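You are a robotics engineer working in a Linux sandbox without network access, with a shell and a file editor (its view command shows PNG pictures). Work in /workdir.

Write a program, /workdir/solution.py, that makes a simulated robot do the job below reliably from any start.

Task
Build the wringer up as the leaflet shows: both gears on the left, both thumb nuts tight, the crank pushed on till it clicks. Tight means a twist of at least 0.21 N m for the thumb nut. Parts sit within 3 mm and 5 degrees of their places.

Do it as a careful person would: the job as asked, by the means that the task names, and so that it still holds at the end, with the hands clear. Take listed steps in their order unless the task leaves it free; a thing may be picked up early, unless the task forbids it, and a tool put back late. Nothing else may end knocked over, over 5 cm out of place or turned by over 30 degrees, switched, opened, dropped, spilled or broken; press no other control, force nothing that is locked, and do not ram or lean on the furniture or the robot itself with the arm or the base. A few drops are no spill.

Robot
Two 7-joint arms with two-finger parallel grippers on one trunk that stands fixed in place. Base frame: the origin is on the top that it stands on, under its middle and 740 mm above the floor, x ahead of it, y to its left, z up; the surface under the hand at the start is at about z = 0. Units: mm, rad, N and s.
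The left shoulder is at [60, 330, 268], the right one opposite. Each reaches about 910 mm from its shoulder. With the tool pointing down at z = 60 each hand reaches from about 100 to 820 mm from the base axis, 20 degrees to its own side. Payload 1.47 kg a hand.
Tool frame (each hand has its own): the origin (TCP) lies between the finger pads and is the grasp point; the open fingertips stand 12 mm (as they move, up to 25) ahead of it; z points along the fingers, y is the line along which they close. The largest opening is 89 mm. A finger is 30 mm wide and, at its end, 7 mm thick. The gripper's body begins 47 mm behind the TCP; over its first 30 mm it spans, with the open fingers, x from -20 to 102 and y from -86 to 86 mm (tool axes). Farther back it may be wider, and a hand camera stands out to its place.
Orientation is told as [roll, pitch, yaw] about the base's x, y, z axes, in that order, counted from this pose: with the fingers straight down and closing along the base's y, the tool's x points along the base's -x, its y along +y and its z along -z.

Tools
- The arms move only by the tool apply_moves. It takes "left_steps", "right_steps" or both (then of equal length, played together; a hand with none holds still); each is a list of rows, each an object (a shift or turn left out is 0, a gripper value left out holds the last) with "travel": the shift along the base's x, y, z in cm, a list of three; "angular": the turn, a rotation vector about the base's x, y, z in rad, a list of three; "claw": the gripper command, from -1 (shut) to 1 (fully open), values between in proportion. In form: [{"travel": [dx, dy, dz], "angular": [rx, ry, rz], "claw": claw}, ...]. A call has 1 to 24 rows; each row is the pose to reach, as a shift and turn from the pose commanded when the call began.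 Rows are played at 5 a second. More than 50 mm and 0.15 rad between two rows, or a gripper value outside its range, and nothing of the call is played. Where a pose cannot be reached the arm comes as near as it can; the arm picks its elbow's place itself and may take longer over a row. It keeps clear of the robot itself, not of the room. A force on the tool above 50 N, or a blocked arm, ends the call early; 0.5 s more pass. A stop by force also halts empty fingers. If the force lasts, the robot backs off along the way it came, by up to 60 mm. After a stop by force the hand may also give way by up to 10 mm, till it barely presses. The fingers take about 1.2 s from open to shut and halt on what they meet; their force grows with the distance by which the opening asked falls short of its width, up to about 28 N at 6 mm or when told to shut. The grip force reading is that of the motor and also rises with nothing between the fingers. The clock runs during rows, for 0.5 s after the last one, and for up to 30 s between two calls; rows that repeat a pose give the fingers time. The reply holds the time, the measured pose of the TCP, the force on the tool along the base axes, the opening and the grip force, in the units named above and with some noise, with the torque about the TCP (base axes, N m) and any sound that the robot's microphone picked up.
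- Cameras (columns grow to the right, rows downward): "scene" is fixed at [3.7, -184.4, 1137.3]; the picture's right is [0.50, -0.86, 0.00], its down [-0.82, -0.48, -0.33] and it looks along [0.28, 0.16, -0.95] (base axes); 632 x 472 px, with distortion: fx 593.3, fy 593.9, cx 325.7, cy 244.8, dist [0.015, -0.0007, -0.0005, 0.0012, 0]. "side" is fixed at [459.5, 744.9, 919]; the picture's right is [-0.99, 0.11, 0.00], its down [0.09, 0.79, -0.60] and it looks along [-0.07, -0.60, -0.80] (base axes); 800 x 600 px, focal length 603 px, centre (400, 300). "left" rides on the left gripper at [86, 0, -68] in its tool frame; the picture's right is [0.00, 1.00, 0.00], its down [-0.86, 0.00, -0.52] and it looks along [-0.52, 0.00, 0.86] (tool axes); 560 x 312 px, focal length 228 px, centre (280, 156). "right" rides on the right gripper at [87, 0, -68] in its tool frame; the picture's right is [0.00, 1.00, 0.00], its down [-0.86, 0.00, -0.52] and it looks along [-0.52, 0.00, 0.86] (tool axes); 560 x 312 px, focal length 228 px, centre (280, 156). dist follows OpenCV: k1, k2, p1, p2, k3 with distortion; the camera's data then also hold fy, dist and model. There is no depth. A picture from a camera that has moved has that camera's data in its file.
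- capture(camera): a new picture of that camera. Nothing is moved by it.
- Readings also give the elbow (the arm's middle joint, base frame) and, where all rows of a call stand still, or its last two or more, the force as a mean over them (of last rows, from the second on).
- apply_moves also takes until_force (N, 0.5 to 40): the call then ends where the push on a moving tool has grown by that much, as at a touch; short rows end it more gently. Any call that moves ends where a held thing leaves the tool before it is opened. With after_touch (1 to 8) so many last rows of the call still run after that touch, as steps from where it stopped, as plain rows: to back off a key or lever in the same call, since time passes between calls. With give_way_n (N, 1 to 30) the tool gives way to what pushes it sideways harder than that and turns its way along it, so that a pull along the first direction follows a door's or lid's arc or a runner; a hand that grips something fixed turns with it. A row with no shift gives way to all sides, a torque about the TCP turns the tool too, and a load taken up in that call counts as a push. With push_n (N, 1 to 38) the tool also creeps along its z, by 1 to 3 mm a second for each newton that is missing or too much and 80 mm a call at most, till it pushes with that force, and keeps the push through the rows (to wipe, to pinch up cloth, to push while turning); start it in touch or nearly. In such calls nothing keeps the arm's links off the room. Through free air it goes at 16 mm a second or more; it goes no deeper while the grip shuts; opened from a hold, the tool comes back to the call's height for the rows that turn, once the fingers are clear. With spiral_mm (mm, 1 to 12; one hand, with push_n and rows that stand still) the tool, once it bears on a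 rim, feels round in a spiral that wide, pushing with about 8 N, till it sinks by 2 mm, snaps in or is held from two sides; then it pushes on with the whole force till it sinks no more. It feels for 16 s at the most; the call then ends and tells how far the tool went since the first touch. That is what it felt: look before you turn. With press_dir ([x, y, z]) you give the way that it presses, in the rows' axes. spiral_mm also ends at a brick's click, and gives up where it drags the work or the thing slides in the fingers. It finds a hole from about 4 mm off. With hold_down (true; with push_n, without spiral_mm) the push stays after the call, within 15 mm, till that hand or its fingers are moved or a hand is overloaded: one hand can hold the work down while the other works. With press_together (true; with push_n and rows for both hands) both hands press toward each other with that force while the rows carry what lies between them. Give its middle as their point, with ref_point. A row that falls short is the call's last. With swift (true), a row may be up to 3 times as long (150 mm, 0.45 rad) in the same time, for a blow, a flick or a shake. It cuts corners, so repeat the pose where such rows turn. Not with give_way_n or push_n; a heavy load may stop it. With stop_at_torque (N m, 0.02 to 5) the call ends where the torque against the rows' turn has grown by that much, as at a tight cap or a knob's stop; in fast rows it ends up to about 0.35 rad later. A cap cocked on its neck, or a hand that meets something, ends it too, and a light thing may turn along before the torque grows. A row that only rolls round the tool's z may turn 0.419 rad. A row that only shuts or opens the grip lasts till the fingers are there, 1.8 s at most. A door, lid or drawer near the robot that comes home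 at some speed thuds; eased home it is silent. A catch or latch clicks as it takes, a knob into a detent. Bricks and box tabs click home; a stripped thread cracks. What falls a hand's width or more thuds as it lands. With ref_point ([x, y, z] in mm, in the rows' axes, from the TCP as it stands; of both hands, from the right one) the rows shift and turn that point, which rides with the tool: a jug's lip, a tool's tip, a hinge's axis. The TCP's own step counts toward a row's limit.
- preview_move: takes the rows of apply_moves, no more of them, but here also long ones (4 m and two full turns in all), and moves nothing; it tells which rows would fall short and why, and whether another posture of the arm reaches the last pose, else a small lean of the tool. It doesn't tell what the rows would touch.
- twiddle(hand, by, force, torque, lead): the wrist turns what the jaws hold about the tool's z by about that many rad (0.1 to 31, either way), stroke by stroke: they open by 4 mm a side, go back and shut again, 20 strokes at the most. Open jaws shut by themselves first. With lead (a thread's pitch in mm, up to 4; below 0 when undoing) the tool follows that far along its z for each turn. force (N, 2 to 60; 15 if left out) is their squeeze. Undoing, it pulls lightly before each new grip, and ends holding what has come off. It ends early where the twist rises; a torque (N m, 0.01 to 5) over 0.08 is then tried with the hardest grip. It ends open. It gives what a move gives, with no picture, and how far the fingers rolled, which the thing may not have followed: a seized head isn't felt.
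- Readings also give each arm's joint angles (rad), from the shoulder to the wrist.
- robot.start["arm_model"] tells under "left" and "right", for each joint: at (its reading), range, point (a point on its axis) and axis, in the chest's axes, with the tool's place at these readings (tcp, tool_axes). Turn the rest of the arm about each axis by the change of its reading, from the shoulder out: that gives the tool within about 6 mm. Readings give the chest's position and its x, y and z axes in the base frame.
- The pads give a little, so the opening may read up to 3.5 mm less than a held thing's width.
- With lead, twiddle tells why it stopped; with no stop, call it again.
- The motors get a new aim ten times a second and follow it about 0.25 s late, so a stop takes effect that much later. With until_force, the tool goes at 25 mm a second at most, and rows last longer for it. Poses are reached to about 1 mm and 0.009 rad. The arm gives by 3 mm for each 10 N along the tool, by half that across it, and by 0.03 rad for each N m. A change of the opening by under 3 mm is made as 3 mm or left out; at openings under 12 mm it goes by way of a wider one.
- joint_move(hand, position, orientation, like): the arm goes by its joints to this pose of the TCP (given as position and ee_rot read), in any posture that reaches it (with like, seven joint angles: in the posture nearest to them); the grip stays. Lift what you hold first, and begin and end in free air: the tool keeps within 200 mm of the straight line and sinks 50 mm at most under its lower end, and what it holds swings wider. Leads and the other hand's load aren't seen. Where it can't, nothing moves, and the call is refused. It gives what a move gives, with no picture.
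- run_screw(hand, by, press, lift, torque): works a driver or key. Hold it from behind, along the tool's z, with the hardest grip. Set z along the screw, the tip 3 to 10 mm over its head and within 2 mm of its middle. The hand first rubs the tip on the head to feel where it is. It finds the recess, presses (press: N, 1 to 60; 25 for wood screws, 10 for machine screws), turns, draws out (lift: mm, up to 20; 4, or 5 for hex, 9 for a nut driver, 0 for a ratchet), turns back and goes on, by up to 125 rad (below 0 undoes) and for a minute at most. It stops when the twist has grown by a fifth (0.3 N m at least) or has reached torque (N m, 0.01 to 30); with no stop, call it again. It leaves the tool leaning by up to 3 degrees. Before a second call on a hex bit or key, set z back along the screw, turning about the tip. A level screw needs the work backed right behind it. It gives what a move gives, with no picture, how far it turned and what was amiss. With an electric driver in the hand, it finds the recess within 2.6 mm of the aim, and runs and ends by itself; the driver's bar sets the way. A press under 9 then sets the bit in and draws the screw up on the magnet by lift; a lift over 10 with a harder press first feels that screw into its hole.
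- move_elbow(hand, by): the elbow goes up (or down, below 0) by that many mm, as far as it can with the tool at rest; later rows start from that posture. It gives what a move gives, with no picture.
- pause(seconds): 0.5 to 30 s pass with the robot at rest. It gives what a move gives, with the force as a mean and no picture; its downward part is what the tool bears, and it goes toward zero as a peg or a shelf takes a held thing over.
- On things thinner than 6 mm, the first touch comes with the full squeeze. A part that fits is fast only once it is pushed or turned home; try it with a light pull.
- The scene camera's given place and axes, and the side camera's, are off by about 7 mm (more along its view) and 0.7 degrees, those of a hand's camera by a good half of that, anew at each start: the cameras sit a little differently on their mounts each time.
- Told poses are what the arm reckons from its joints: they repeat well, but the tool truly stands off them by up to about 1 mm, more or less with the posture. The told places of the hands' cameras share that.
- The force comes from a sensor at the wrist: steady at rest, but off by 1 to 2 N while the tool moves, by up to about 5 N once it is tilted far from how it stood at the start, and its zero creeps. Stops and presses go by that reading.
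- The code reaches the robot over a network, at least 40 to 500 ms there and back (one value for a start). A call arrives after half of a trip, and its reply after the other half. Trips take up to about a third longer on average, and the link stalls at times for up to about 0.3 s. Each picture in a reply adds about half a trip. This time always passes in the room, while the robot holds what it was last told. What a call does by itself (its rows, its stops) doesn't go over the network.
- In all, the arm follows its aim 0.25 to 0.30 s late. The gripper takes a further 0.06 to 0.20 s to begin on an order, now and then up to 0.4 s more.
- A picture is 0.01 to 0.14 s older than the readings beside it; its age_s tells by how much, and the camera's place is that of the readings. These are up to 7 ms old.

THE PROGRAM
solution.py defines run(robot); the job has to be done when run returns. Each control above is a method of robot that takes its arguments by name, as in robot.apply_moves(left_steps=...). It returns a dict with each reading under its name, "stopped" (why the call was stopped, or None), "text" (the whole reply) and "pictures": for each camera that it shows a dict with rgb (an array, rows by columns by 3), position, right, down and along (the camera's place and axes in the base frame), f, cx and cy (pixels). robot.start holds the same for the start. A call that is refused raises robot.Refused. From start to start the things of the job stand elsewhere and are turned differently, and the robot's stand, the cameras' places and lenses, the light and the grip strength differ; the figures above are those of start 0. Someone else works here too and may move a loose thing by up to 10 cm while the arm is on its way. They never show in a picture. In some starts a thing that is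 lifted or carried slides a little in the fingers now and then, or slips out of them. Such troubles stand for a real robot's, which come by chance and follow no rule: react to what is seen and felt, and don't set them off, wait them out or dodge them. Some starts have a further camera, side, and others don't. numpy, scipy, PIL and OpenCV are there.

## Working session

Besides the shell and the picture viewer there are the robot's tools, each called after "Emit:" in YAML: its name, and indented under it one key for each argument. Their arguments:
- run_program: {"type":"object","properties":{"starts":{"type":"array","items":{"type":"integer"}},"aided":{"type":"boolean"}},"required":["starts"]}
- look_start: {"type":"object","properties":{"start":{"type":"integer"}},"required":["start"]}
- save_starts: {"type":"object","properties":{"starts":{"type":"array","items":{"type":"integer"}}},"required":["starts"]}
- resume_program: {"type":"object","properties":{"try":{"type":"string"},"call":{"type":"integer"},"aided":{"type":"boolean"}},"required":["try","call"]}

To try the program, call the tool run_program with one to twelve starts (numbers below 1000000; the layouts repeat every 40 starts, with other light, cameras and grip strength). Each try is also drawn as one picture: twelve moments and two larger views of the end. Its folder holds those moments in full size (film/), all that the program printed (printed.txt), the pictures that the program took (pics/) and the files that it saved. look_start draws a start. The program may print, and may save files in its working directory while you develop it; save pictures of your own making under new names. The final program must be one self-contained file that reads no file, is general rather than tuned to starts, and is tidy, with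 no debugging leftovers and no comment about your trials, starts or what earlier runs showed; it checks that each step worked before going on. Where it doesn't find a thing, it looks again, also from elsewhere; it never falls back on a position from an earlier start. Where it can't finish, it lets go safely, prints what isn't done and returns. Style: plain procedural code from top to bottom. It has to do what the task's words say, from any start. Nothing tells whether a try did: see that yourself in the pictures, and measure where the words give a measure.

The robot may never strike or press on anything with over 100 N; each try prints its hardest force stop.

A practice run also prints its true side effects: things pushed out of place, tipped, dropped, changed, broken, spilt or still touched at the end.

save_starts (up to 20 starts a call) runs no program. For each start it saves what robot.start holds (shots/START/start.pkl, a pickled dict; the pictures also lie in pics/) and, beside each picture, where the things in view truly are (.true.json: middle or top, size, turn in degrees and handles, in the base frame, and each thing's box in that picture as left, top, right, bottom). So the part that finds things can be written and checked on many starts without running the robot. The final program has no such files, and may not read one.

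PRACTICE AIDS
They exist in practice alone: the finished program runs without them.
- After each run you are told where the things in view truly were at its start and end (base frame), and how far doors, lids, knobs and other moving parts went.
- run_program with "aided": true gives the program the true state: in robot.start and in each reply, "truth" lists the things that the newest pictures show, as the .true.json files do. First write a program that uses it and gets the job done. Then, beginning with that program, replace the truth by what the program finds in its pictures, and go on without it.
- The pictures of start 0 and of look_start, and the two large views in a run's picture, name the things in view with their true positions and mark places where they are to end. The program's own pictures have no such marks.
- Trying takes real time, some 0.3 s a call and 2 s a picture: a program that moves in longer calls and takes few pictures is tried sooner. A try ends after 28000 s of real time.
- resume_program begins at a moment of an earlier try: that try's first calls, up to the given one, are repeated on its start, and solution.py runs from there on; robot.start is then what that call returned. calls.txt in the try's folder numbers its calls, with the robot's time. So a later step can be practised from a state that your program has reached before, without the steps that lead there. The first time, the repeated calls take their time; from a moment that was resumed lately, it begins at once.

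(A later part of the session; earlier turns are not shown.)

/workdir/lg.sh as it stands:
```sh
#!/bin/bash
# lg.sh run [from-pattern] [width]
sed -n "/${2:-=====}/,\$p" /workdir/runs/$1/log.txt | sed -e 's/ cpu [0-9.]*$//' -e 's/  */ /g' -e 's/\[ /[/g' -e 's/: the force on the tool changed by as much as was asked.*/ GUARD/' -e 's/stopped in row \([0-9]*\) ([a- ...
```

Emit:
run_program:
  starts: [77,79,91,95,97,105,111,112,113,116,67,60]

```text
start 77: the program ran to its end; ended at 1950 s after 792 calls; force stops 0; side effects: none; picture: runs/024_start77/film.png
truly, at the start (base frame, mm): drip pan middle [427.0, -317.0, 10.0], turned -87.0 degrees; bearing fork middle [271.0, -114.0, 25.0], turned -169.0 degrees; bearing fork middle [253.0, -394.0, 25.0], turned 180.0 degrees; driven roller middle [249.0, 361.0, 30.0], turned -180.0 degrees; top roller middle [323.0, 369.0, 30.0], turned -180.0 degrees; pressure block middle [142.0, -50.0, 11.0], turned 38.0 degrees; pressure block middle [499.0, -63.0, 11.0], turned 86.0 degrees; pressure spring middle [170.0, 81.0, 9.0], turned -6.0 degrees; pressure spring middle [144.0, -197.0, 9.0], turned 126.0 degrees; top bar middle [530.0, -285.0, 17.0], turned -90.0 degrees; feed board middle [403.0, 382.0, 16.0], turned -91.0 degrees; feed board middle [482.0, 375.0, 16.0], turned -90.0 degrees; thumb nut middle [227.0, -192.0, 7.0], turned 4.0 degrees; thumb nut middle [305.0, -309.0, 7.0], turned -118.0 degrees; crank handle middle [649.0, 367.0, 12.0], turned -13.0 degrees; leaflet middle [632.0, 83.0, 133.0], turned -89.0 degrees
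truly, at the end (base frame, mm): drip pan middle [340.0, 50.0, 20.0], turned -90.0 degrees; bearing fork middle [340.0, 159.0, 101.0], turned -90.0 degrees; bearing fork middle [340.0, -60.0, 101.0], turned -90.0 degrees; driven roller middle [340.0, 45.0, 88.0], turned 180.0 degrees; top roller middle [340.0, 54.0, 124.0], turned 0.0 degrees; pressure block middle [339.0, 159.0, 141.0], turned 90.0 degrees; pressure block middle [339.0, -61.0, 141.0], turned -90.0 degrees; pressure spring middle [339.0, -60.0, 151.0], turned -67.0 degrees; pressure spring middle [339.0, 159.0, 151.0], turned -174.0 degrees; top bar middle [340.0, 51.0, 166.0], turned -90.0 degrees; feed board middle [397.0, 49.0, 92.0], turned -90.0 degrees; feed board middle [281.0, 50.0, 92.0], turned -90.0 degrees; thumb nut middle [360.0, 160.0, 178.0], turned 33.0 degrees; thumb nut middle [360.0, -60.0, 177.0], turned -149.0 degrees; crank handle middle [340.0, -112.0, 54.0], turned 179.0 degrees; milk hopper middle [445.0, 745.0, 34.0], turned -90.0 degrees

start 79: the program ran to its end; ended at 1696 s after 800 calls; force stops 0; side effects: none; picture: runs/024_start79/film.png
truly, at the start (base frame, mm): drip pan middle [412.0, -187.0, 10.0], turned 93.0 degrees; bearing fork middle [140.0, 56.0, 25.0], turned 124.0 degrees; bearing fork middle [236.0, 62.0, 25.0], turned 1.0 degrees; driven roller middle [249.0, 361.0, 30.0], turned -180.0 degrees; top roller middle [323.0, 369.0, 30.0], turned -180.0 degrees; pressure block middle [200.0, -110.0, 11.0], turned -40.0 degrees; pressure block middle [274.0, -168.0, 11.0], turned -142.0 degrees; pressure spring middle [670.0, -235.0, 9.0], turned -99.0 degrees; pressure spring middle [106.0, -121.0, 9.0], turned -159.0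 degrees; top bar middle [534.0, -294.0, 17.0], turned -89.0 degrees; feed board middle [407.0, 340.0, 16.0], turned -83.0 degrees; feed board middle [496.0, 337.0, 16.0], turned -96.0 degrees; thumb nut middle [142.0, -270.0, 7.0], turned 134.0 degrees; thumb nut middle [197.0, -291.0, 7.0], turned 33.0 degrees; crank handle middle [626.0, 358.0, 12.0], turned 23.0 degrees; leaflet middle [647.0, 63.0, 133.0], turned -90.0 degrees
truly, at the end (base frame, mm): drip pan middle [340.0, 51.0, 20.0], turned 90.0 degrees; bearing fork middle [339.0, 160.0, 101.0], turned 90.0 degrees; bearing fork middle [340.0, -60.0, 101.0], turned -90.0 degrees; driven roller middle [340.0, 46.0, 88.0], turned -180.0 degrees; top roller middle [340.0, 53.0, 124.0], turned 0.0 degrees; pressure block middle [340.0, -60.0, 141.0], turned -90.0 degrees; pressure block middle [339.0, 160.0, 141.0], turned -90.0 degrees; pressure spring middle [338.0, 159.0, 150.0], turned -100.0 degrees; pressure spring middle [338.0, -60.0, 150.0], turned -101.0 degrees; top bar middle [340.0, 51.0, 166.0], turned -90.0 degrees; feed board middle [283.0, 49.0, 92.0], turned -90.0 degrees; feed board middle [398.0, 51.0, 92.0], turned -90.0 degrees; thumb nut middle [360.0, -60.0, 178.0], turned 75.0 degrees; thumb nut middle [360.0, 160.0, 178.0], turned 118.0 degrees; crank handle middle [341.0, -111.0, 54.0], turned 0.0 degrees; milk hopper middle [445.0, 745.0, 34.0], turned -90.0 degrees

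start 91: the program ran to its end; ended at 2498 s after 1115 calls; force stops 0; side effects: none; picture: runs/024_start91/film.png
truly, at the start (base frame, mm): drip pan middle [415.0, -274.0, 10.0], turned -87.0 degrees; bearing fork middle [134.0, -158.0, 25.0], turned 16.0 degrees; bearing fork middle [173.0, -65.0, 25.0], turned -144.0 degrees; driven roller middle [249.0, 361.0, 30.0], turned -180.0 degrees; top roller middle [323.0, 369.0, 30.0], turned -180.0 degrees; pressure block middle [121.0, -227.0, 11.0], turned 9.0 degrees; pressure block middle [350.0, -412.0, 11.0], turned 153.0 degrees; pressure spring middle [442.0, 88.0, 9.0], turned 72.0 degrees; pressure spring middle [128.0, 33.0, 9.0], turned -77.0 degrees; top bar middle [531.0, -292.0, 17.0], turned -97.0 degrees; feed board middle [393.0, 347.0, 16.0], turned -91.0 degrees; feed board middle [486.0, 367.0, 16.0], turned -93.0 degrees; thumb nut middle [284.0, -258.0, 7.0], turned -108.0 degrees; thumb nut middle [269.0, -367.0, 7.0], turned -72.0 degrees; crank handle middle [582.0, 379.0, 12.0], turned 4.0 degrees; leaflet middle [644.0, 101.0, 133.0], turned -87.0 degrees
truly, at the end (base frame, mm): drip pan middle [340.0, 50.0, 20.0], turned -90.0 degrees; bearing fork middle [340.0, -60.0, 101.0], turned 90.0 degrees; bearing fork middle [340.0, 160.0, 101.0], turned -90.0 degrees; driven roller middle [339.0, 46.0, 88.0], turned 180.0 degrees; top roller middle [340.0, 53.0, 124.0], turned 0.0 degrees; pressure block middle [339.0, 160.0, 141.0], turned -90.0 degrees; pressure block middle [340.0, 118.0, 25.0], turned 106.0 degrees; pressure spring middle [442.0, 88.0, 9.0], turned 72.0 degrees; pressure spring middle [128.0, 33.0, 9.0], turned -77.0 degrees; top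 bar middle [531.0, -292.0, 17.0], turned -97.0 degrees; feed board middle [393.0, 347.0, 16.0], turned -91.0 degrees; feed board middle [486.0, 367.0, 16.0], turned -93.0 degrees; thumb nut middle [284.0, -258.0, 7.0], turned -108.0 degrees; thumb nut middle [269.0, -367.0, 7.0], turned -72.0 degrees; crank handle middle [582.0, 379.0, 12.0], turned 4.0 degrees; milk hopper middle [445.0, 745.0, 34.0], turned -90.0 degrees
left pressure block: the pressure block left the right hand
right pressure block: no way was found to bring the right pressure block to its place
right pressure block: no way was found to bring the right pressure block to its place
right pressure block: no way was found to bring the right pressure block to its place
right pressure block: no way was found to bring the right pressure block to its place
right pressure block: no way was found to bring the right pressure block to its place
right pressure block: no way was found to bring the right pressure block to its place
right pressure block: no way was found to bring the right pressure block to its place
right pressure block: no way was found to bring the right pressure block to its place
right pressure block: no way was found to bring the right pressure block to its place
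right pressure block: no way was found to bring the right pressure block to its place
right pressure block: no way was found to bring the right pressure block to its place
right pressure block: no way was found to bring the right pressure block to its place
right pressure block: no way was found to bring the right pressure block to its place
right pressure block: no way was found to bring the right pressure block to its place
right pressure block: no way was found to bring the right pressure block to its place
right pressure block: no way was found to bring the right pressure block to its place
Giving up: the right pressure block could not be fitted. Not done: right pressure block, left spring, right spring, top bar, left thumb nut, right thumb nut, near feed board, far feed board, crank.

start 95: the program ran to its end; ended at 2028 s after 820 calls; force stops 0; side effects: none; picture: runs/024_start95/film.png
truly, at the start (base frame, mm): drip pan middle [457.0, -44.0, 10.0], turned -98.0 degrees; bearing fork middle [116.0, -33.0, 25.0], turned 85.0 degrees; bearing fork middle [386.0, -267.0, 25.0], turned 146.0 degrees; driven roller middle [249.0, 361.0, 30.0], turned -180.0 degrees; top roller middle [323.0, 369.0, 30.0], turned -180.0 degrees; pressure block middle [318.0, -162.0, 11.0], turned 116.0 degrees; pressure block middle [168.0, -193.0, 11.0], turned 97.0 degrees; pressure spring middle [240.0, 118.0, 9.0], turned -8.0 degrees; pressure spring middle [601.0, -355.0, 9.0], turned -66.0 degrees; top bar middle [531.0, -284.0, 17.0], turned -90.0 degrees; feed board middle [404.0, 372.0, 16.0], turned -86.0 degrees; feed board middle [482.0, 375.0, 16.0], turned -90.0 degrees; thumb nut middle [293.0, -246.0, 7.0], turned 103.0 degrees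; thumb nut middle [254.0, -332.0, 7.0], turned 142.0 degrees; crank handle middle [605.0, 419.0, 12.0], turned 2.0 degrees; leaflet middle [634.0, 87.0, 133.0], turned -87.0 degrees
truly, at the end (base frame, mm): drip pan middle [340.0, 51.0, 20.0], turned -90.0 degrees; bearing fork middle [340.0, -60.0, 101.0], turned 90.0 degrees; bearing fork middle [339.0, 160.0, 101.0], turned -90.0 degrees; driven roller middle [340.0, 45.0, 88.0], turned 180.0 degrees; top roller middle [340.0, 53.0, 124.0], turned 180.0 degrees; pressure block middle [340.0, 160.0, 141.0], turned 90.0 degrees; pressure block middle [340.0, -60.0, 141.0], turned 90.0 degrees; pressure spring middle [339.0, -60.0, 151.0], turned -68.0 degrees; pressure spring middle [342.0, 159.0, 150.0], turned -67.0 degrees; top bar middle [340.0, 51.0, 166.0], turned -90.0 degrees; feed board middle [282.0, 51.0, 92.0], turned -90.0 degrees; feed board middle [397.0, 50.0, 92.0], turned -90.0 degrees; thumb nut middle [360.0, 160.0, 178.0], turned 129.0 degrees; thumb nut middle [360.0, -60.0, 178.0], turned 124.0 degrees; crank handle middle [340.0, -112.0, 54.0], turned 175.0 degrees; milk hopper middle [445.0, 745.0, 34.0], turned -90.0 degrees
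drip pan: the drip pan does not lie as it was seen

start 97: the program ran to its end; ended at 2369 s after 1138 calls; force stops 0; side effects: none; picture: runs/024_start97/film.png
truly, at the start (base frame, mm): drip pan middle [399.0, -332.0, 10.0], turned -87.0 degrees; bearing fork middle [171.0, 19.0, 25.0], turned 98.0 degrees; bearing fork middle [189.0, -201.0, 25.0], turned -121.0 degrees; driven roller middle [249.0, 361.0, 30.0], turned -180.0 degrees; top roller middle [323.0, 369.0, 30.0], turned -180.0 degrees; pressure block middle [402.0, -116.0, 11.0], turned -110.0 degrees; pressure block middle [128.0, -97.0, 11.0], turned -32.0 degrees; pressure spring middle [442.0, -166.0, 9.0], turned 170.0 degrees; pressure spring middle [166.0, -337.0, 9.0], turned -84.0 degrees; top bar middle [536.0, -288.0, 17.0], turned -90.0 degrees; feed board middle [389.0, 366.0, 16.0], turned -84.0 degrees; feed board middle [482.0, 379.0, 16.0], turned -91.0 degrees; thumb nut middle [291.0, -255.0, 7.0], turned 27.0 degrees; thumb nut middle [210.0, -362.0, 7.0], turned 4.0 degrees; crank handle middle [635.0, 366.0, 12.0], turned -15.0 degrees; leaflet middle [636.0, 64.0, 133.0], turned -88.0 degrees
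truly, at the end (base frame, mm): drip pan middle [340.0, 50.0, 20.0], turned -90.0 degrees; bearing fork middle [340.0, -60.0, 101.0], turned 90.0 degrees; bearing fork middle [340.0, 160.0, 101.0], turned -90.0 degrees; driven roller middle [341.0, 46.0, 88.0], turned -180.0 degrees; top roller middle [340.0, 54.0, 124.0], turned -180.0 degrees; pressure block middle [340.0, -60.0, 141.0], turned -90.0 degrees; pressure block middle [339.0, 160.0, 141.0], turned 90.0 degrees; pressure spring middle [338.0, 160.0, 150.0], turned 168.0 degrees; pressure spring middle [339.0, -61.0, 150.0], turned -84.0 degrees; top bar middle [340.0, 51.0, 166.0], turned -90.0 degrees; feed board middle [282.0, 50.0, 92.0], turned -90.0 degrees; feed board middle [398.0, 51.0, 92.0], turned -90.0 degrees; thumb nut middle [360.0, 160.0, 178.0], turned 52.0 degrees; thumb nut middle [360.0, -60.0, 178.0], turned -8.0 degrees; crank handle middle [341.0, -111.0, 54.0], turned 1.0 degrees; milk hopper middle [445.0, 745.0, 34.0], turned -90.0 degrees
drip pan: the drip pan left the right hand
drip pan: the drip pan left the left hand
right pressure block: the pressure block does not lie as it was seen
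crank: the crank left the left hand
crank: the crank is not seen in the fingers

start 105: the program ran to its end; ended at 1870 s after 879 calls; force stops 0; side effects: none; picture: runs/024_start105/film.png
truly, at the start (base frame, mm): drip pan middle [387.0, -582.0, 10.0], turned -91.0 degrees; bearing fork middle [229.0, -340.0, 25.0], turned 122.0 degrees; bearing fork middle [354.0, -450.0, 25.0], turned 125.0 degrees; driven roller middle [249.0, 61.0, 30.0], turned -180.0 degrees; top roller middle [323.0, 69.0, 30.0], turned -180.0 degrees; pressure block middle [188.0, -511.0, 11.0], turned -120.0 degrees; pressure block middle [129.0, -625.0, 11.0], turned -41.0 degrees; pressure spring middle [481.0, -332.0, 9.0], turned 67.0 degrees; pressure spring middle [238.0, -389.0, 9.0], turned 44.0 degrees; top bar middle [530.0, -585.0, 17.0], turned -90.0 degrees; feed board middle [399.0, 76.0, 16.0], turned -93.0 degrees; feed board middle [482.0, 79.0, 16.0], turned -88.0 degrees; thumb nut middle [183.0, -571.0, 7.0], turned -80.0 degrees; thumb nut middle [266.0, -646.0, 7.0], turned 32.0 degrees; crank handle middle [617.0, 75.0, 12.0], turned -16.0 degrees; leaflet middle [644.0, -206.0, 133.0], turned -88.0 degrees
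truly, at the end (base frame, mm): drip pan middle [341.0, -250.0, 20.0], turned -90.0 degrees; bearing fork middle [340.0, -141.0, 101.0], turned 90.0 degrees; bearing fork middle [340.0, -361.0, 101.0], turned 90.0 degrees; driven roller middle [341.0, -255.0, 88.0], turned 0.0 degrees; top roller middle [340.0, -247.0, 124.0], turned 180.0 degrees; pressure block middle [340.0, -361.0, 141.0], turned -90.0 degrees; pressure block middle [339.0, -141.0, 141.0], turned 90.0 degrees; pressure spring middle [339.0, -141.0, 151.0], turned 99.0 degrees; pressure spring middle [339.0, -360.0, 151.0], turned 133.0 degrees; top bar middle [341.0, -250.0, 166.0], turned -90.0 degrees; feed board middle [397.0, -249.0, 92.0], turned -90.0 degrees; feed board middle [282.0, -251.0, 92.0], turned -90.0 degrees; thumb nut middle [360.0, -360.0, 178.0], turned -29.0 degrees; thumb nut middle [360.0, -140.0, 178.0], turned 119.0 degrees; crank handle middle [342.0, -412.0, 54.0], turned 1.0 degrees; cream spout middle [449.0, 621.0, 24.0], turned -20.0 degrees
left spring: the pressure spring does not lie as it was seen
crank: the crank left the right hand

start 111: the program ran to its end; ended at 1913 s after 926 calls; force stops 0; side effects: none; picture: runs/024_start111/film.png
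truly, at the start (base frame, mm): drip pan middle [383.0, -309.0, 10.0], turned 77.0 degrees; bearing fork middle [162.0, 59.0, 25.0], turned 33.0 degrees; bearing fork middle [182.0, -193.0, 25.0], turned -37.0 degrees; driven roller middle [249.0, 361.0, 30.0], turned -180.0 degrees; top roller middle [323.0, 369.0, 30.0], turned -180.0 degrees; pressure block middle [298.0, -121.0, 11.0], turned 4.0 degrees; pressure block middle [403.0, -109.0, 11.0], turned 22.0 degrees; pressure spring middle [460.0, -54.0, 9.0], turned 55.0 degrees; pressure spring middle [227.0, 25.0, 9.0], turned 15.0 degrees; top bar middle [530.0, -285.0, 17.0], turned -90.0 degrees; feed board middle [390.0, 369.0, 16.0], turned -93.0 degrees; feed board middle [477.0, 374.0, 16.0], turned -95.0 degrees; thumb nut middle [297.0, -177.0, 7.0], turned 16.0 degrees; thumb nut middle [288.0, -325.0, 7.0], turned 163.0 degrees; crank handle middle [579.0, 400.0, 12.0], turned 6.0 degrees; leaflet middle [647.0, 101.0, 133.0], turned -91.0 degrees
truly, at the end (base frame, mm): drip pan middle [341.0, 51.0, 20.0], turned 90.0 degrees; bearing fork middle [340.0, 160.0, 101.0], turned 90.0 degrees; bearing fork middle [340.0, -60.0, 101.0], turned -90.0 degrees; driven roller middle [340.0, 46.0, 88.0], turned -180.0 degrees; top roller middle [340.0, 53.0, 124.0], turned 0.0 degrees; pressure block middle [339.0, 160.0, 141.0], turned 90.0 degrees; pressure block middle [340.0, -60.0, 141.0], turned 90.0 degrees; pressure spring middle [339.0, 159.0, 151.0], turned 84.0 degrees; pressure spring middle [339.0, -60.0, 151.0], turned -46.0 degrees; top bar middle [340.0, 51.0, 166.0], turned -90.0 degrees; feed board middle [281.0, 50.0, 92.0], turned -90.0 degrees; feed board middle [398.0,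 49.0, 92.0], turned -90.0 degrees; thumb nut middle [360.0, 160.0, 178.0], turned 123.0 degrees; thumb nut middle [360.0, -60.0, 178.0], turned 153.0 degrees; crank handle middle [341.0, -111.0, 54.0], turned 0.0 degrees; milk hopper middle [445.0, 745.0, 34.0], turned -90.0 degrees
right pressure block: the right pressure block did not go in

start 112: the program ran to its end; ended at 1802 s after 875 calls; force stops 0; side effects: none; picture: runs/024_start112/film.png
truly, at the start (base frame, mm): drip pan middle [395.0, -564.0, 10.0], turned 92.0 degrees; bearing fork middle [210.0, -239.0, 25.0], turned 117.0 degrees; bearing fork middle [204.0, -488.0, 25.0], turned -175.0 degrees; driven roller middle [249.0, 61.0, 30.0], turned -180.0 degrees; top roller middle [323.0, 69.0, 30.0], turned -180.0 degrees; pressure block middle [337.0, -423.0, 11.0], turned -24.0 degrees; pressure block middle [92.0, -653.0, 11.0], turned -112.0 degrees; pressure spring middle [586.0, -566.0, 9.0], turned 94.0 degrees; pressure spring middle [252.0, -395.0, 9.0], turned -53.0 degrees; top bar middle [530.0, -585.0, 17.0], turned -90.0 degrees; feed board middle [408.0, 75.0, 16.0], turned -90.0 degrees; feed board middle [482.0, 75.0, 16.0], turned -90.0 degrees; thumb nut middle [269.0, -523.0, 7.0], turned 156.0 degrees; thumb nut middle [308.0, -709.0, 7.0], turned 54.0 degrees; crank handle middle [577.0, 74.0, 12.0], turned -31.0 degrees; leaflet middle [622.0, -226.0, 133.0], turned -90.0 degrees
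truly, at the end (base frame, mm): drip pan middle [340.0, -251.0, 20.0], turned 90.0 degrees; bearing fork middle [340.0, -141.0, 101.0], turned 90.0 degrees; bearing fork middle [340.0, -360.0, 101.0], turned -90.0 degrees; driven roller middle [340.0, -255.0, 88.0], turned 0.0 degrees; top roller middle [340.0, -247.0, 124.0], turned 179.0 degrees; pressure block middle [340.0, -361.0, 141.0], turned 90.0 degrees; pressure block middle [340.0, -141.0, 141.0], turned -90.0 degrees; pressure spring middle [339.0, -141.0, 151.0], turned 95.0 degrees; pressure spring middle [338.0, -361.0, 151.0], turned 7.0 degrees; top bar middle [341.0, -249.0, 166.0], turned -90.0 degrees; feed board middle [398.0, -251.0, 92.0], turned -90.0 degrees; feed board middle [283.0, -250.0, 92.0], turned -90.0 degrees; thumb nut middle [360.0, -140.0, 178.0], turned -148.0 degrees; thumb nut middle [360.0, -360.0, 178.0], turned 144.0 degrees; crank handle middle [341.0, -412.0, 54.0], turned 1.0 degrees; cream spout middle [449.0, 621.0, 24.0], turned -20.0 degrees
left pressure block: the pressure block does not lie as it was seen
right pressure block: the pressure block left the right hand
left thumb nut: the thumb nut left the right hand

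start 113: the program ran to its end; ended at 1714 s after 789 calls; force stops 0; side effects: none; picture: runs/024_start113/film.png
truly, at the start (base frame, mm): drip pan middle [350.0, -412.0, 10.0], turned 175.0 degrees; bearing fork middle [219.0, 16.0, 25.0], turned 117.0 degrees; driven roller middle [249.0, 261.0, 30.0], turned -180.0 degrees; top roller middle [323.0, 269.0, 30.0], turned -180.0 degrees; pressure block middle [225.0, -256.0, 11.0], turned -160.0 degrees; pressure block middle [324.0, -300.0, 11.0], turned -141.0 degrees; pressure spring middle [462.0, -99.0, 9.0], turned 43.0 degrees; pressure spring middle [340.0, -225.0, 9.0], turned -10.0 degrees; top bar middle [530.0, -395.0, 17.0], turned -92.0 degrees; feed board middle [394.0, 316.0, 16.0], turned -92.0 degrees; feed board middle [504.0, 285.0, 16.0], turned -86.0 degrees; thumb nut middle [200.0, -324.0, 7.0], turned -32.0 degrees; thumb nut middle [119.0, -419.0, 7.0], turned -179.0 degrees; crank handle middle [618.0, 271.0, 12.0], turned -22.0 degrees; leaflet middle [649.0, -30.0, 133.0], turned -90.0 degrees
truly, at the end (base frame, mm): drip pan middle [340.0, -49.0, 20.0], turned -90.0 degrees; bearing fork middle [341.0, -159.0, 101.0], turned 90.0 degrees; driven roller middle [341.0, -55.0, 88.0], turned -180.0 degrees; top roller middle [340.0, -47.0, 124.0], turned -180.0 degrees; pressure block middle [339.0, 61.0, 141.0], turned -90.0 degrees; pressure block middle [340.0, -159.0, 141.0], turned -90.0 degrees; pressure spring middle [339.0, 61.0, 150.0], turned 43.0 degrees; pressure spring middle [338.0, -159.0, 150.0], turned 22.0 degrees; top bar middle [340.0, -49.0, 166.0], turned -90.0 degrees; feed board middle [397.0, -49.0, 92.0], turned -90.0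 degrees; feed board middle [283.0, -50.0, 92.0], turned -90.0 degrees; thumb nut middle [360.0, 60.0, 178.0], turned -34.0 degrees; thumb nut middle [360.0, -160.0, 178.0], turned 173.0 degrees; crank handle middle [341.0, -211.0, 54.0], turned 1.0 degrees; milk hopper middle [445.0, 645.0, 34.0], turned -90.0 degrees; float chamber middle [275.0, 625.0, 18.0], turned -90.0 degrees

start 116: the program ran to its end; ended at 2371 s after 910 calls; force stops 0; side effects: none; picture: runs/024_start116/film.png
truly, at the start (base frame, mm): drip pan middle [309.0, -152.0, 10.0], turned 97.0 degrees; bearing fork middle [45.0, -153.0, 25.0], turned -115.0 degrees; bearing fork middle [165.0, -277.0, 25.0], turned -144.0 degrees; driven roller middle [249.0, 411.0, 30.0], turned -180.0 degrees; top roller middle [323.0, 419.0, 30.0], turned -180.0 degrees; pressure block middle [189.0, 43.0, 11.0], turned -171.0 degrees; pressure block middle [74.0, -212.0, 11.0], turned -172.0 degrees; pressure spring middle [205.0, 106.0, 9.0], turned 32.0 degrees; pressure spring middle [125.0, -89.0, 9.0], turned 121.0 degrees; top bar middle [530.0, -235.0, 17.0], turned -90.0 degrees; feed board middle [386.0, 453.0, 16.0], turned -87.0 degrees; feed board middle [482.0, 425.0, 16.0], turned -90.0 degrees; thumb nut middle [165.0, -221.0, 7.0], turned -54.0 degrees; thumb nut middle [441.0, -231.0, 7.0], turned -100.0 degrees; crank handle middle [648.0, 434.0, 12.0], turned -25.0 degrees; leaflet middle [621.0, 119.0, 133.0], turned -90.0 degrees
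truly, at the end (base frame, mm): drip pan middle [341.0, 99.0, 20.0], turned 90.0 degrees; bearing fork middle [340.0, -10.0, 101.0], turned -90.0 degrees; driven roller middle [341.0, 96.0, 88.0], turned 0.0 degrees; top roller middle [341.0, 104.0, 124.0], turned 0.0 degrees; pressure block middle [339.0, 210.0, 141.0], turned -90.0 degrees; pressure block middle [340.0, -10.0, 141.0], turned -90.0 degrees; pressure spring middle [339.0, -11.0, 150.0], turned -25.0 degrees; pressure spring middle [340.0, 209.0, 150.0], turned -150.0 degrees; top bar middle [340.0, 101.0, 166.0], turned -90.0 degrees; feed board middle [398.0, 101.0, 92.0], turned -90.0 degrees; feed board middle [282.0, 100.0, 92.0], turned -90.0 degrees; thumb nut middle [360.0, -10.0, 178.0], turned -36.0 degrees; thumb nut middle [360.0, 210.0, 178.0], turned -50.0 degrees; crank handle middle [341.0, -61.0, 54.0], turned 180.0 degrees; milk hopper middle [445.0, 795.0, 34.0], turned -90.0 degrees; float chamber middle [275.0, 775.0, 18.0], turned -90.0 degrees
left pressure block: the pressure block left the right hand
near feed board: the feed board left the left hand

start 67: the program ran to its end; ended at 1502 s after 642 calls; force stops 0; side effects: none; picture: runs/024_start67/film.png
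truly, at the start (base frame, mm): drip pan middle [282.0, -102.0, 10.0], turned -178.0 degrees; bearing fork middle [124.0, 194.0, 25.0], turned 63.0 degrees; bearing fork middle [306.0, -313.0, 25.0], turned -3.0 degrees; driven roller middle [199.0, 411.0, 30.0], turned -180.0 degrees; top roller middle [273.0, 419.0, 30.0], turned -180.0 degrees; pressure block middle [167.0, -295.0, 11.0], turned -152.0 degrees; pressure block middle [190.0, -354.0, 11.0], turned 145.0 degrees; pressure spring middle [184.0, 16.0, 9.0], turned -39.0 degrees; pressure spring middle [69.0, -247.0, 9.0], turned 123.0 degrees; top bar middle [480.0, -235.0, 17.0], turned -90.0 degrees; feed board middle [330.0, 422.0, 14.0], turned -90.0 degrees; feed board middle [442.0, 432.0, 16.0], turned -85.0 degrees; thumb nut middle [352.0, -185.0, 7.0], turned -3.0 degrees; thumb nut middle [263.0, -262.0, 7.0], turned 104.0 degrees; crank handle middle [559.0, 462.0, 12.0], turned -18.0 degrees; leaflet middle [602.0, 157.0, 133.0], turned -91.0 degrees
truly, at the end (base frame, mm): drip pan middle [291.0, 99.0, 20.0], turned -90.0 degrees; bearing fork middle [290.0, 210.0, 101.0], turned 90.0 degrees; bearing fork middle [290.0, -11.0, 101.0], turned 90.0 degrees; driven roller middle [290.0, 95.0, 88.0], turned 0.0 degrees; top roller middle [290.0, 104.0, 124.0], turned 0.0 degrees; pressure block middle [290.0, -10.0, 141.0], turned -90.0 degrees; pressure block middle [290.0, 210.0, 141.0], turned 90.0 degrees; pressure spring middle [289.0, 210.0, 150.0], turned 22.0 degrees; pressure spring middle [69.0, -247.0, 9.0], turned 123.0 degrees; top bar middle [480.0, -235.0, 17.0], turned -90.0 degrees; feed board middle [330.0, 422.0, 14.0], turned -90.0 degrees; feed board middle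 [442.0, 432.0, 16.0], turned -85.0 degrees; thumb nut middle [352.0, -185.0, 7.0], turned -3.0 degrees; thumb nut middle [263.0, -262.0, 7.0], turned 104.0 degrees; crank handle middle [559.0, 462.0, 12.0], turned -18.0 degrees; milk hopper middle [395.0, 795.0, 34.0], turned -90.0 degrees
right spring: the left hand does not reach the pressure spring
right spring: the right hand does not reach the pressure spring
right spring: the left hand does not reach the pressure spring
right spring: the left hand does not reach the pressure spring
right spring: the left hand does not reach the pressure spring
right spring: the left hand does not reach the pressure spring
right spring: the left hand does not reach the pressure spring
right spring: the right hand does not reach the pressure spring
right spring: the right hand does not reach the pressure spring
right spring: the left hand does not reach the pressure spring
right spring: the left hand does not reach the pressure spring
right spring: the right hand does not reach the pressure spring
right spring: the left hand does not reach the pressure spring
right spring: the left hand does not reach the pressure spring
right spring: the left hand does not reach the pressure spring
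right spring: the right hand does not reach the pressure spring
Giving up: the right spring could not be fitted. Not done: right spring, top bar, left thumb nut, right thumb nut, near feed board, far feed board, crank.

start 60: the program ran to its end; ended at 2303 s after 1133 calls; force stops 0; side effects: none; picture: runs/024_start60/film.png
truly, at the start (base frame, mm): drip pan middle [376.0, -234.0, 10.0], turned -91.0 degrees; bearing fork middle [258.0, -330.0, 25.0], turned 180.0 degrees; bearing fork middle [157.0, -62.0, 25.0], turned 31.0 degrees; driven roller middle [199.0, 411.0, 30.0], turned -180.0 degrees; top roller middle [273.0, 419.0, 30.0], turned -180.0 degrees; pressure block middle [457.0, 5.0, 11.0], turned -106.0 degrees; pressure block middle [85.0, -224.0, 11.0], turned -89.0 degrees; pressure spring middle [187.0, -12.0, 9.0], turned 99.0 degrees; pressure spring middle [83.0, -32.0, 9.0], turned 116.0 degrees; top bar middle [479.0, -229.0, 17.0], turned -93.0 degrees; feed board middle [347.0, 451.0, 16.0], turned -88.0 degrees; feed board middle [444.0, 463.0, 16.0], turned -85.0 degrees; thumb nut middle [114.0, -177.0, 7.0], turned -51.0 degrees; thumb nut middle [277.0, -162.0, 7.0], turned 87.0 degrees; crank handle middle [595.0, 415.0, 12.0], turned -36.0 degrees; leaflet middle [594.0, 129.0, 133.0], turned -91.0 degrees
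truly, at the end (base frame, mm): drip pan middle [290.0, 100.0, 20.0], turned -90.0 degrees; bearing fork middle [290.0, -10.0, 101.0], turned -90.0 degrees; bearing fork middle [290.0, 211.0, 101.0], turned 90.0 degrees; driven roller middle [290.0, 95.0, 88.0], turned 0.0 degrees; top roller middle [290.0, 103.0, 124.0], turned 0.0 degrees; pressure block middle [289.0, 210.0, 141.0], turned -90.0 degrees; pressure block middle [290.0, -10.0, 141.0], turned 90.0 degrees; pressure spring middle [289.0, 210.0, 151.0], turned -141.0 degrees; pressure spring middle [289.0, -10.0, 151.0], turned 157.0 degrees; top bar middle [467.0, 46.0, 5.0], turned -86.0 degrees; feed board middle [347.0, 451.0, 16.0], turned -88.0 degrees; feed board middle [444.0, 463.0, 16.0], turned -85.0 degrees; thumb nut middle [114.0, -177.0, 7.0], turned -51.0 degrees; thumb nut middle [277.0, -162.0, 7.0], turned 87.0 degrees; crank handle middle [595.0, 415.0, 12.0], turned -36.0 degrees; milk hopper middle [395.0, 795.0, 34.0], turned -90.0 degrees
top bar: the top bar left the right hand
top bar: no way was found to bring the top bar to its place
top bar: no way was found to bring the top bar to its place
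top bar: no way was found to bring the top bar to its place
top bar: no way was found to bring the top bar to its place
top bar: no way was found to bring the top bar to its place
top bar: no way was found to bring the top bar to its place
top bar: no way was found to bring the top bar to its place
top bar: no way was found to bring the top bar to its place
top bar: no way was found to bring the top bar to its place
top bar: no way was found to bring the top bar to its place
top bar: no way was found to bring the top bar to its place
top bar: no way was found to bring the top bar to its place
top bar: no way was found to bring the top bar to its place
top bar: no way was found to bring the top bar to its place
top bar: no way was found to bring the top bar to its place
Giving up: the top bar could not be fitted. Not done: top bar, left thumb nut, right thumb nut, near feed board, far feed board, crank.
```

```bash
cd /workdir; ./lg.sh 024_start67 "===== right spring" 330 | grep -v "route none" | head -40; ./lg.sh 024_start91 "===== left pressure" 200 | grep -v "route none" | head -32; for s in 95 77 116; do grep "crank_offset\|TILTS" runs/024_start$s/log.txt | cut -c1-330; done
```

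```text
[449 909] ===== right spring
[449 909] plan_relay True
[459 945] examine 0.89 [-0.3 -0.4 -0. ]
[460 945] am left [80.9, -225.9, 55.0] [1.6, 1.2, -1.7] 32.3 | left hand out of reach, approached as far as the arm can: row 2 (row 2: the arm would meet the robot's body; short by 5.0 mm and 0.0 rad)
[460 947] PRINT right spring: the left hand does not reach the pressure spring
[462 950] ===== right spring
[462 950] plan_relay True
[472 985] examine 0.91 [0.1 -0.3 0.1]
[473 985] am right [81.3, -226.7, 56.7] [1.8, 2.2, 1.5] 31.9 | right hand out of reach, approached as far as the arm can: row 2 (row 2: the arm would meet the robot's body; short by 7.0 mm and 0.0 rad)
[473 987] PRINT right spring: the right hand does not reach the pressure spring
[475 990] ===== right spring
[475 990] plan_relay True
[486 1031] examine 0.94 [0.1 -0.6 -0.2]
[487 1031] am left [69.9, -235.7, 56.2] [0.6, 0.8, -0.5] 27.7 | left hand out of reach, approached as far as the arm can: row 3 (row 3: the arm would meet the robot's body; short by 10.0 mm and 0.0 rad)
[487 1033] PRINT right spring: the left hand does not reach the pressure spring
[489 1037] ===== right spring
[489 1037] plan_relay True
[497 1066] examine 0.93 [0.2 -0.3 0.1]
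[498 1066] am left [79.9, -227.6, 73.6] [1.5, 0.8, -0.8] 32.3 | left hand out of reach, approached as far as the arm can: row 1 (row 1: the arm would meet the robot's body; short by 9.0 mm and 0.0 rad)
[498 1068] PRINT right spring: the left hand does not reach the pressure spring
[500 1071] ===== right spring
[500 1071] plan_relay True
[508 1098] examine 0.77 [-1.1 -1.7 -0.2]
[509 1098] am left [79.9, -228.5, 66.8] [1.4, 0.6, -1.1] 27.7 | left hand out of reach, approached as far as the arm can: row 1 (row 1: the arm would meet the robot's body; short by 3.0 mm and 0.0 rad)
[509 1099] PRINT right spring: the left hand does not reach the pressure spring
[511 1102] ===== right spring
[511 1102] plan_relay True
[519 1132] examine 0.95 [-0.1 -0.3 0. ]
[520 1132] am left [80.4, -225.6, 54.1] [1.7, 1.0, -1.6] 32.3 | left hand out of reach, approached as far as the arm can: row 2 (row 2: the arm would meet the robot's body; short by 4.0 mm and 0.0 rad)
[520 1134] PRINT right spring: the left hand does not reach the pressure spring
[522 1138] ===== right spring
[522 1138] plan_relay True
[530 1165] examine 0.95 [0. 0.4 0.1]
[531 1165] am left [69.3, -240.3, 58.0] [0.2, 0.4, -0.3] 24.3 | left hand out of reach, approached as far as the arm can: row 2 (row 2: the arm would meet the robot's body; short by 4.0 mm and 0.0 rad)
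[531 1167] PRINT right spring: the left hand does not reach the pressure spring
[533 1169] am left [69.0, -238.7, 83.3] [0.2, 0.2, -0.4] 24.3 | left hand out of reach, approached as far as the arm can: row 1 (row 1: the arm would meet the other arm; short by 7.0 mm and 0.0 rad)
[533 1170] ===== right spring
[533 1170] plan_relay True
[543 1205] examine 0.86 [-0.6 -1.3 -0.2]
[544 1205] am right [80.8, -228.3, 71.2] [1.2, 2.1, 1.1] 31.9 | right hand out of reach, approached as far as the arm can: row 1 (row 1: the arm would meet the robot's body; short by 9.0 mm and 0.0 rad)
[318 597] ===== left pressure block
[326 610] examine 0.92 [-0.3 -1.5 -0. ]
[331 618] pick_up pressure block right sup 0.92 moved [-1.8 -0.4 0. ] width 23.1 cost 0.7 lean 20
[333 621] joint_move right [432.2, 24.4, 216.1] [-4.4, 4.1, 0.3] 0.0 | heard: thud / stopped (right hand): the held thing left the tool; the commanded pose is now the measured one
[333 623] PRINT left pressure block: the pressure block left the right hand
[333 623] ===== left pressure block
[352 655] identify 1 views at [285. -352.4 0. ]: thumb nut 0.95 [270. -366.3 6.6] up [-0. 0. 1.]
[355 667] identify 1 views at [367.5 112.6 51. ]: pressure block 0.43 [353.8 122.2 62.1] up [-0. -0. 1.]
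[358 673] identify 2 views at [367.5 112.6 51. ]: pressure block 0.40 [353.9 122. 62.1] up [-0. -0. 1.]
[361 683] identify 3 views at [367.5 112.6 51. ]: pressure block 0.33 [354.1 121.9 62. ] up [-0. -0. 1.]
[364 694] identify 1 views at [342.5 120.1 12. ]: pressure block 0.77 [339.8 118.4 23.3] up [-0.6 -0. -0.8]
[367 699] identify 2 views at [342.5 120.1 12. ]: pressure block 0.81 [340.7 118.5 24.2] up [-0.6 -0. -0.8]
[367 699] find_again pressure block
[375 717] examine 0.90 [-0.2 0. 0. ]
[380 725] pick_up pressure block left sup 0.90 moved [-0.2 0.8 0. ] width 23.1 cost 1.4 lean 20
[385 742] post_watcher ['right', 'left'] cam [58. 386. 200.]
[388 744] mg 2 sup 0.65 change [1.5 0.3 -3.3 -0. 2.1 0. ] at [-1.1 109.5 208.3 -3.3 -0.1 179.7] 
[393 749] mg 2 sup 0.70 change [-1.9 -0.1 0.8 -0. 0.6 -0. ] at [1.3 110.4 166.6 0.9 0.2 -179.6] 
[396 754] insert at [-0.9 109.6 138.5 -0.5 0.1 179.8] F [1.9, 1.1, 0.2]
[402 759] inspect [0. 0.4 -1. 0.8 -4.4 -0.2] sup 0.86 
[402 759] ===== right pressure block
[402 759] plan_relay False
[402 759] plan_rescue False
[402 759] PRINT right pressure block: no way was found to bring the right pressure block to its place
[402 759] ===== right pressure block
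[411 780] identify 1 views at [442.5 87.6 0. ]: pressure spring 0.93 [443.7 86.3 9. ] up [-0. 0. 1.]
[416 790] identify 2 views at [442.5 87.6 0. ]: pressure spring 0.93 [443.5 87. 9.2] up [-0. 0. 1.]
[430 817] identify 1 views at [367.5 365.1 0. ]: bearing fork 0.30 [389.3 336.2 18. ] up [-1. 0. 0.]
[436 837] identify 1 views at [352.5 110.1 12. ]: pressure block 0.64 [340.9 119. 23.3] up [-0.6 -0. -0.8]
[440 847] identify 2 views at [352.5 110.1 12. ]: pressure block 0.73 [339. 119.9 20.4] up [-0.5 0. -0.9]
[443 855] identify 3 views at [352.5 110.1 12. ]: pressure block 0.74 [342. 117.3 23.6] up [-0.6 -0. -0.8]
[443 855] find_again pressure block
[790 1971] crank_offset [-0.8  0.3] cpu 1.1
[804 1999] TILTS end left []
[813 2017] TILTS end right []
[759 1884] crank_offset [-0.1  0.9] cpu 1.1
[776 1918] TILTS end left []
[787 1940] TILTS end right []
[886 2320] crank_offset [-0.4  0.8] cpu 1.2
[901 2350] TILTS end left []
[909 2365] TILTS end right []
```

```bash
cd /workdir; ./lg.sh 024_start60 "===== top bar" 200 | grep -v "route none" | head -14; grep -h "left the tool" runs/024*/log.txt runs/021*/log.txt runs/018*/log.txt | cut -c1-75
```

```text
[536 913] ===== top bar
[544 924] examine 0.99 [0.1 -0.2 -0.1]
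[549 932] pick_up top bar right sup 0.99 moved [-0. 0.3 -0. ] width 56.0 cost 0.2 lean 0
[552 936] joint_move right [322.6, 75.0, 232.3] [-4.6, 3.1, 0.8] 29.6 | stopped (right hand): the held thing left the tool; the commanded pose is now the measured one
[552 938] PRINT top bar: the top bar left the right hand
[552 938] ===== top bar
[560 951] identify 1 views at [462.5 42.1 0. ]: top bar 0.09 [510.4 39.9 5.1] up [-0. -0. 1.]
[563 953] identify 1 views at [462.5 82.1 0. ]: top bar 0.09 [497.6 51.9 17.1] up [0. 0. 1.]
[566 957] identify 1 views at [465. 2.1 0. ]: top bar 0.07 [505.4 39.3 17.1] up [0. 0. 1.]
[583 989] identify 1 views at [462.5 44.6 0. ]: top bar 0.09 [508.4 40. 5.1] up [-0. -0. 1.]
[586 992] identify 1 views at [462.5 4.6 0. ]: top bar 0.08 [507.6 35.9 5.1] up [0. -0. 1.]
[589 994] identify 1 views at [462.5 84.6 0. ]: top bar 0.08 [501.4 51. 17.1] up [0. -0. 1.]
[592 1009] identify 1 views at [457.5 44.6 12. ]: top bar 0.07 [498.3 42.4 17.1] up [0. 0. 1.]
[595 1012] identify 1 views at [457.5 84.6 12. ]: top bar 0.09 [488.9 51.8 17.1] up [0. -0. 1.]
[739 1614]    joint_move right [432.9, -440.0, 119.1] [-3.0, -1.5, -0.7] 0.
[397 714]    apply_moves right [331.4, -436.4, 96.1] [0.4, 0.0, 0.2] 0.0 | 
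[554 946]    joint_move right [402.6, -604.1, 143.7] [1.3, 2.2, 0.8] 0.0 | 
[389 884]    joint_move right [339.6, 209.4, 242.6] [-0.2, 0.5, 0.4] 0.0 | 
[690 1881]    apply_moves left [259.2, 99.8, 147.3] [-0.3, -0.4, -0.1] 13.6
[552 936]    joint_move right [322.6, 75.0, 232.3] [-4.6, 3.1, 0.8] 29.6 | 
[333 621]    joint_move right [432.2, 24.4, 216.1] [-4.4, 4.1, 0.3] 0.0 | h
[173 345]    apply_moves right [379.8, 40.8, 158.3] [0.4, 0.2, 0.0] 0.0 | h
[233 477]    apply_moves left [298.8, 63.2, 205.4] [0.3, 0.2, -0.2] 0.0 | h
[833 1862]    joint_move left [577.4, 413.2, 131.7] [0.8, -1.5, 0.2] 0.0 | 
[598 1411]    joint_move left [453.4, 85.1, 170.1] [-1.9, -4.5, 0.3] 9.4 | 
[623 1459]    apply_moves right [455.6, 40.8, 40.9] [0.5, 0.4, -0.4] 22.0 |
[185 392]    apply_moves left [316.4, -159.7, 137.2] [0.4, -0.3, -0.5] 0.0 
[760 1895]    apply_moves right [377.8, 253.0, 117.7] [-0.7, 0.7, 0.3] 0.0 
[211 434]    apply_moves right [368.8, -439.8, 146.7] [-0.7, 0.6, 0.1] 0.0 
[650 1388]    joint_move right [259.8, -537.9, 151.6] [-0.5, -1.5, 2.5] 0.0
[710 1502]    joint_move right [360.7, -491.1, 277.3] [-0.3, -0.9, -0.6] 0.
[844 1819]    apply_moves right [398.2, -360.6, 227.7] [-0.8, -0.5, -0.2] 0
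[787 1714]    apply_moves left [547.2, 321.7, 99.1] [0.5, -0.3, -0.5] 0.0 |
[209 391]    joint_move right [256.3, 139.1, 272.6] [0.0, -0.5, 0.9] 0.0 | 
[296 564]    apply_moves right [173.8, 143.1, 83.2] [-0.4, -0.1, -0.4] 0.0 
[317 604]    apply_moves right [172.8, 141.2, 82.8] [-0.3, -0.5, -0.2] 0.0 
[601 1081]    joint_move right [325.8, -46.1, 240.2] [-0.6, 0.1, -0.5] 0.0 
[150 299]    joint_move right [299.5, 36.8, 246.6] [0.1, 0.1, -0.3] 0.0 | h
[329 620]    joint_move right [417.0, -563.0, 146.8] [5.1, 6.0, 1.8] 0.0 | 
```

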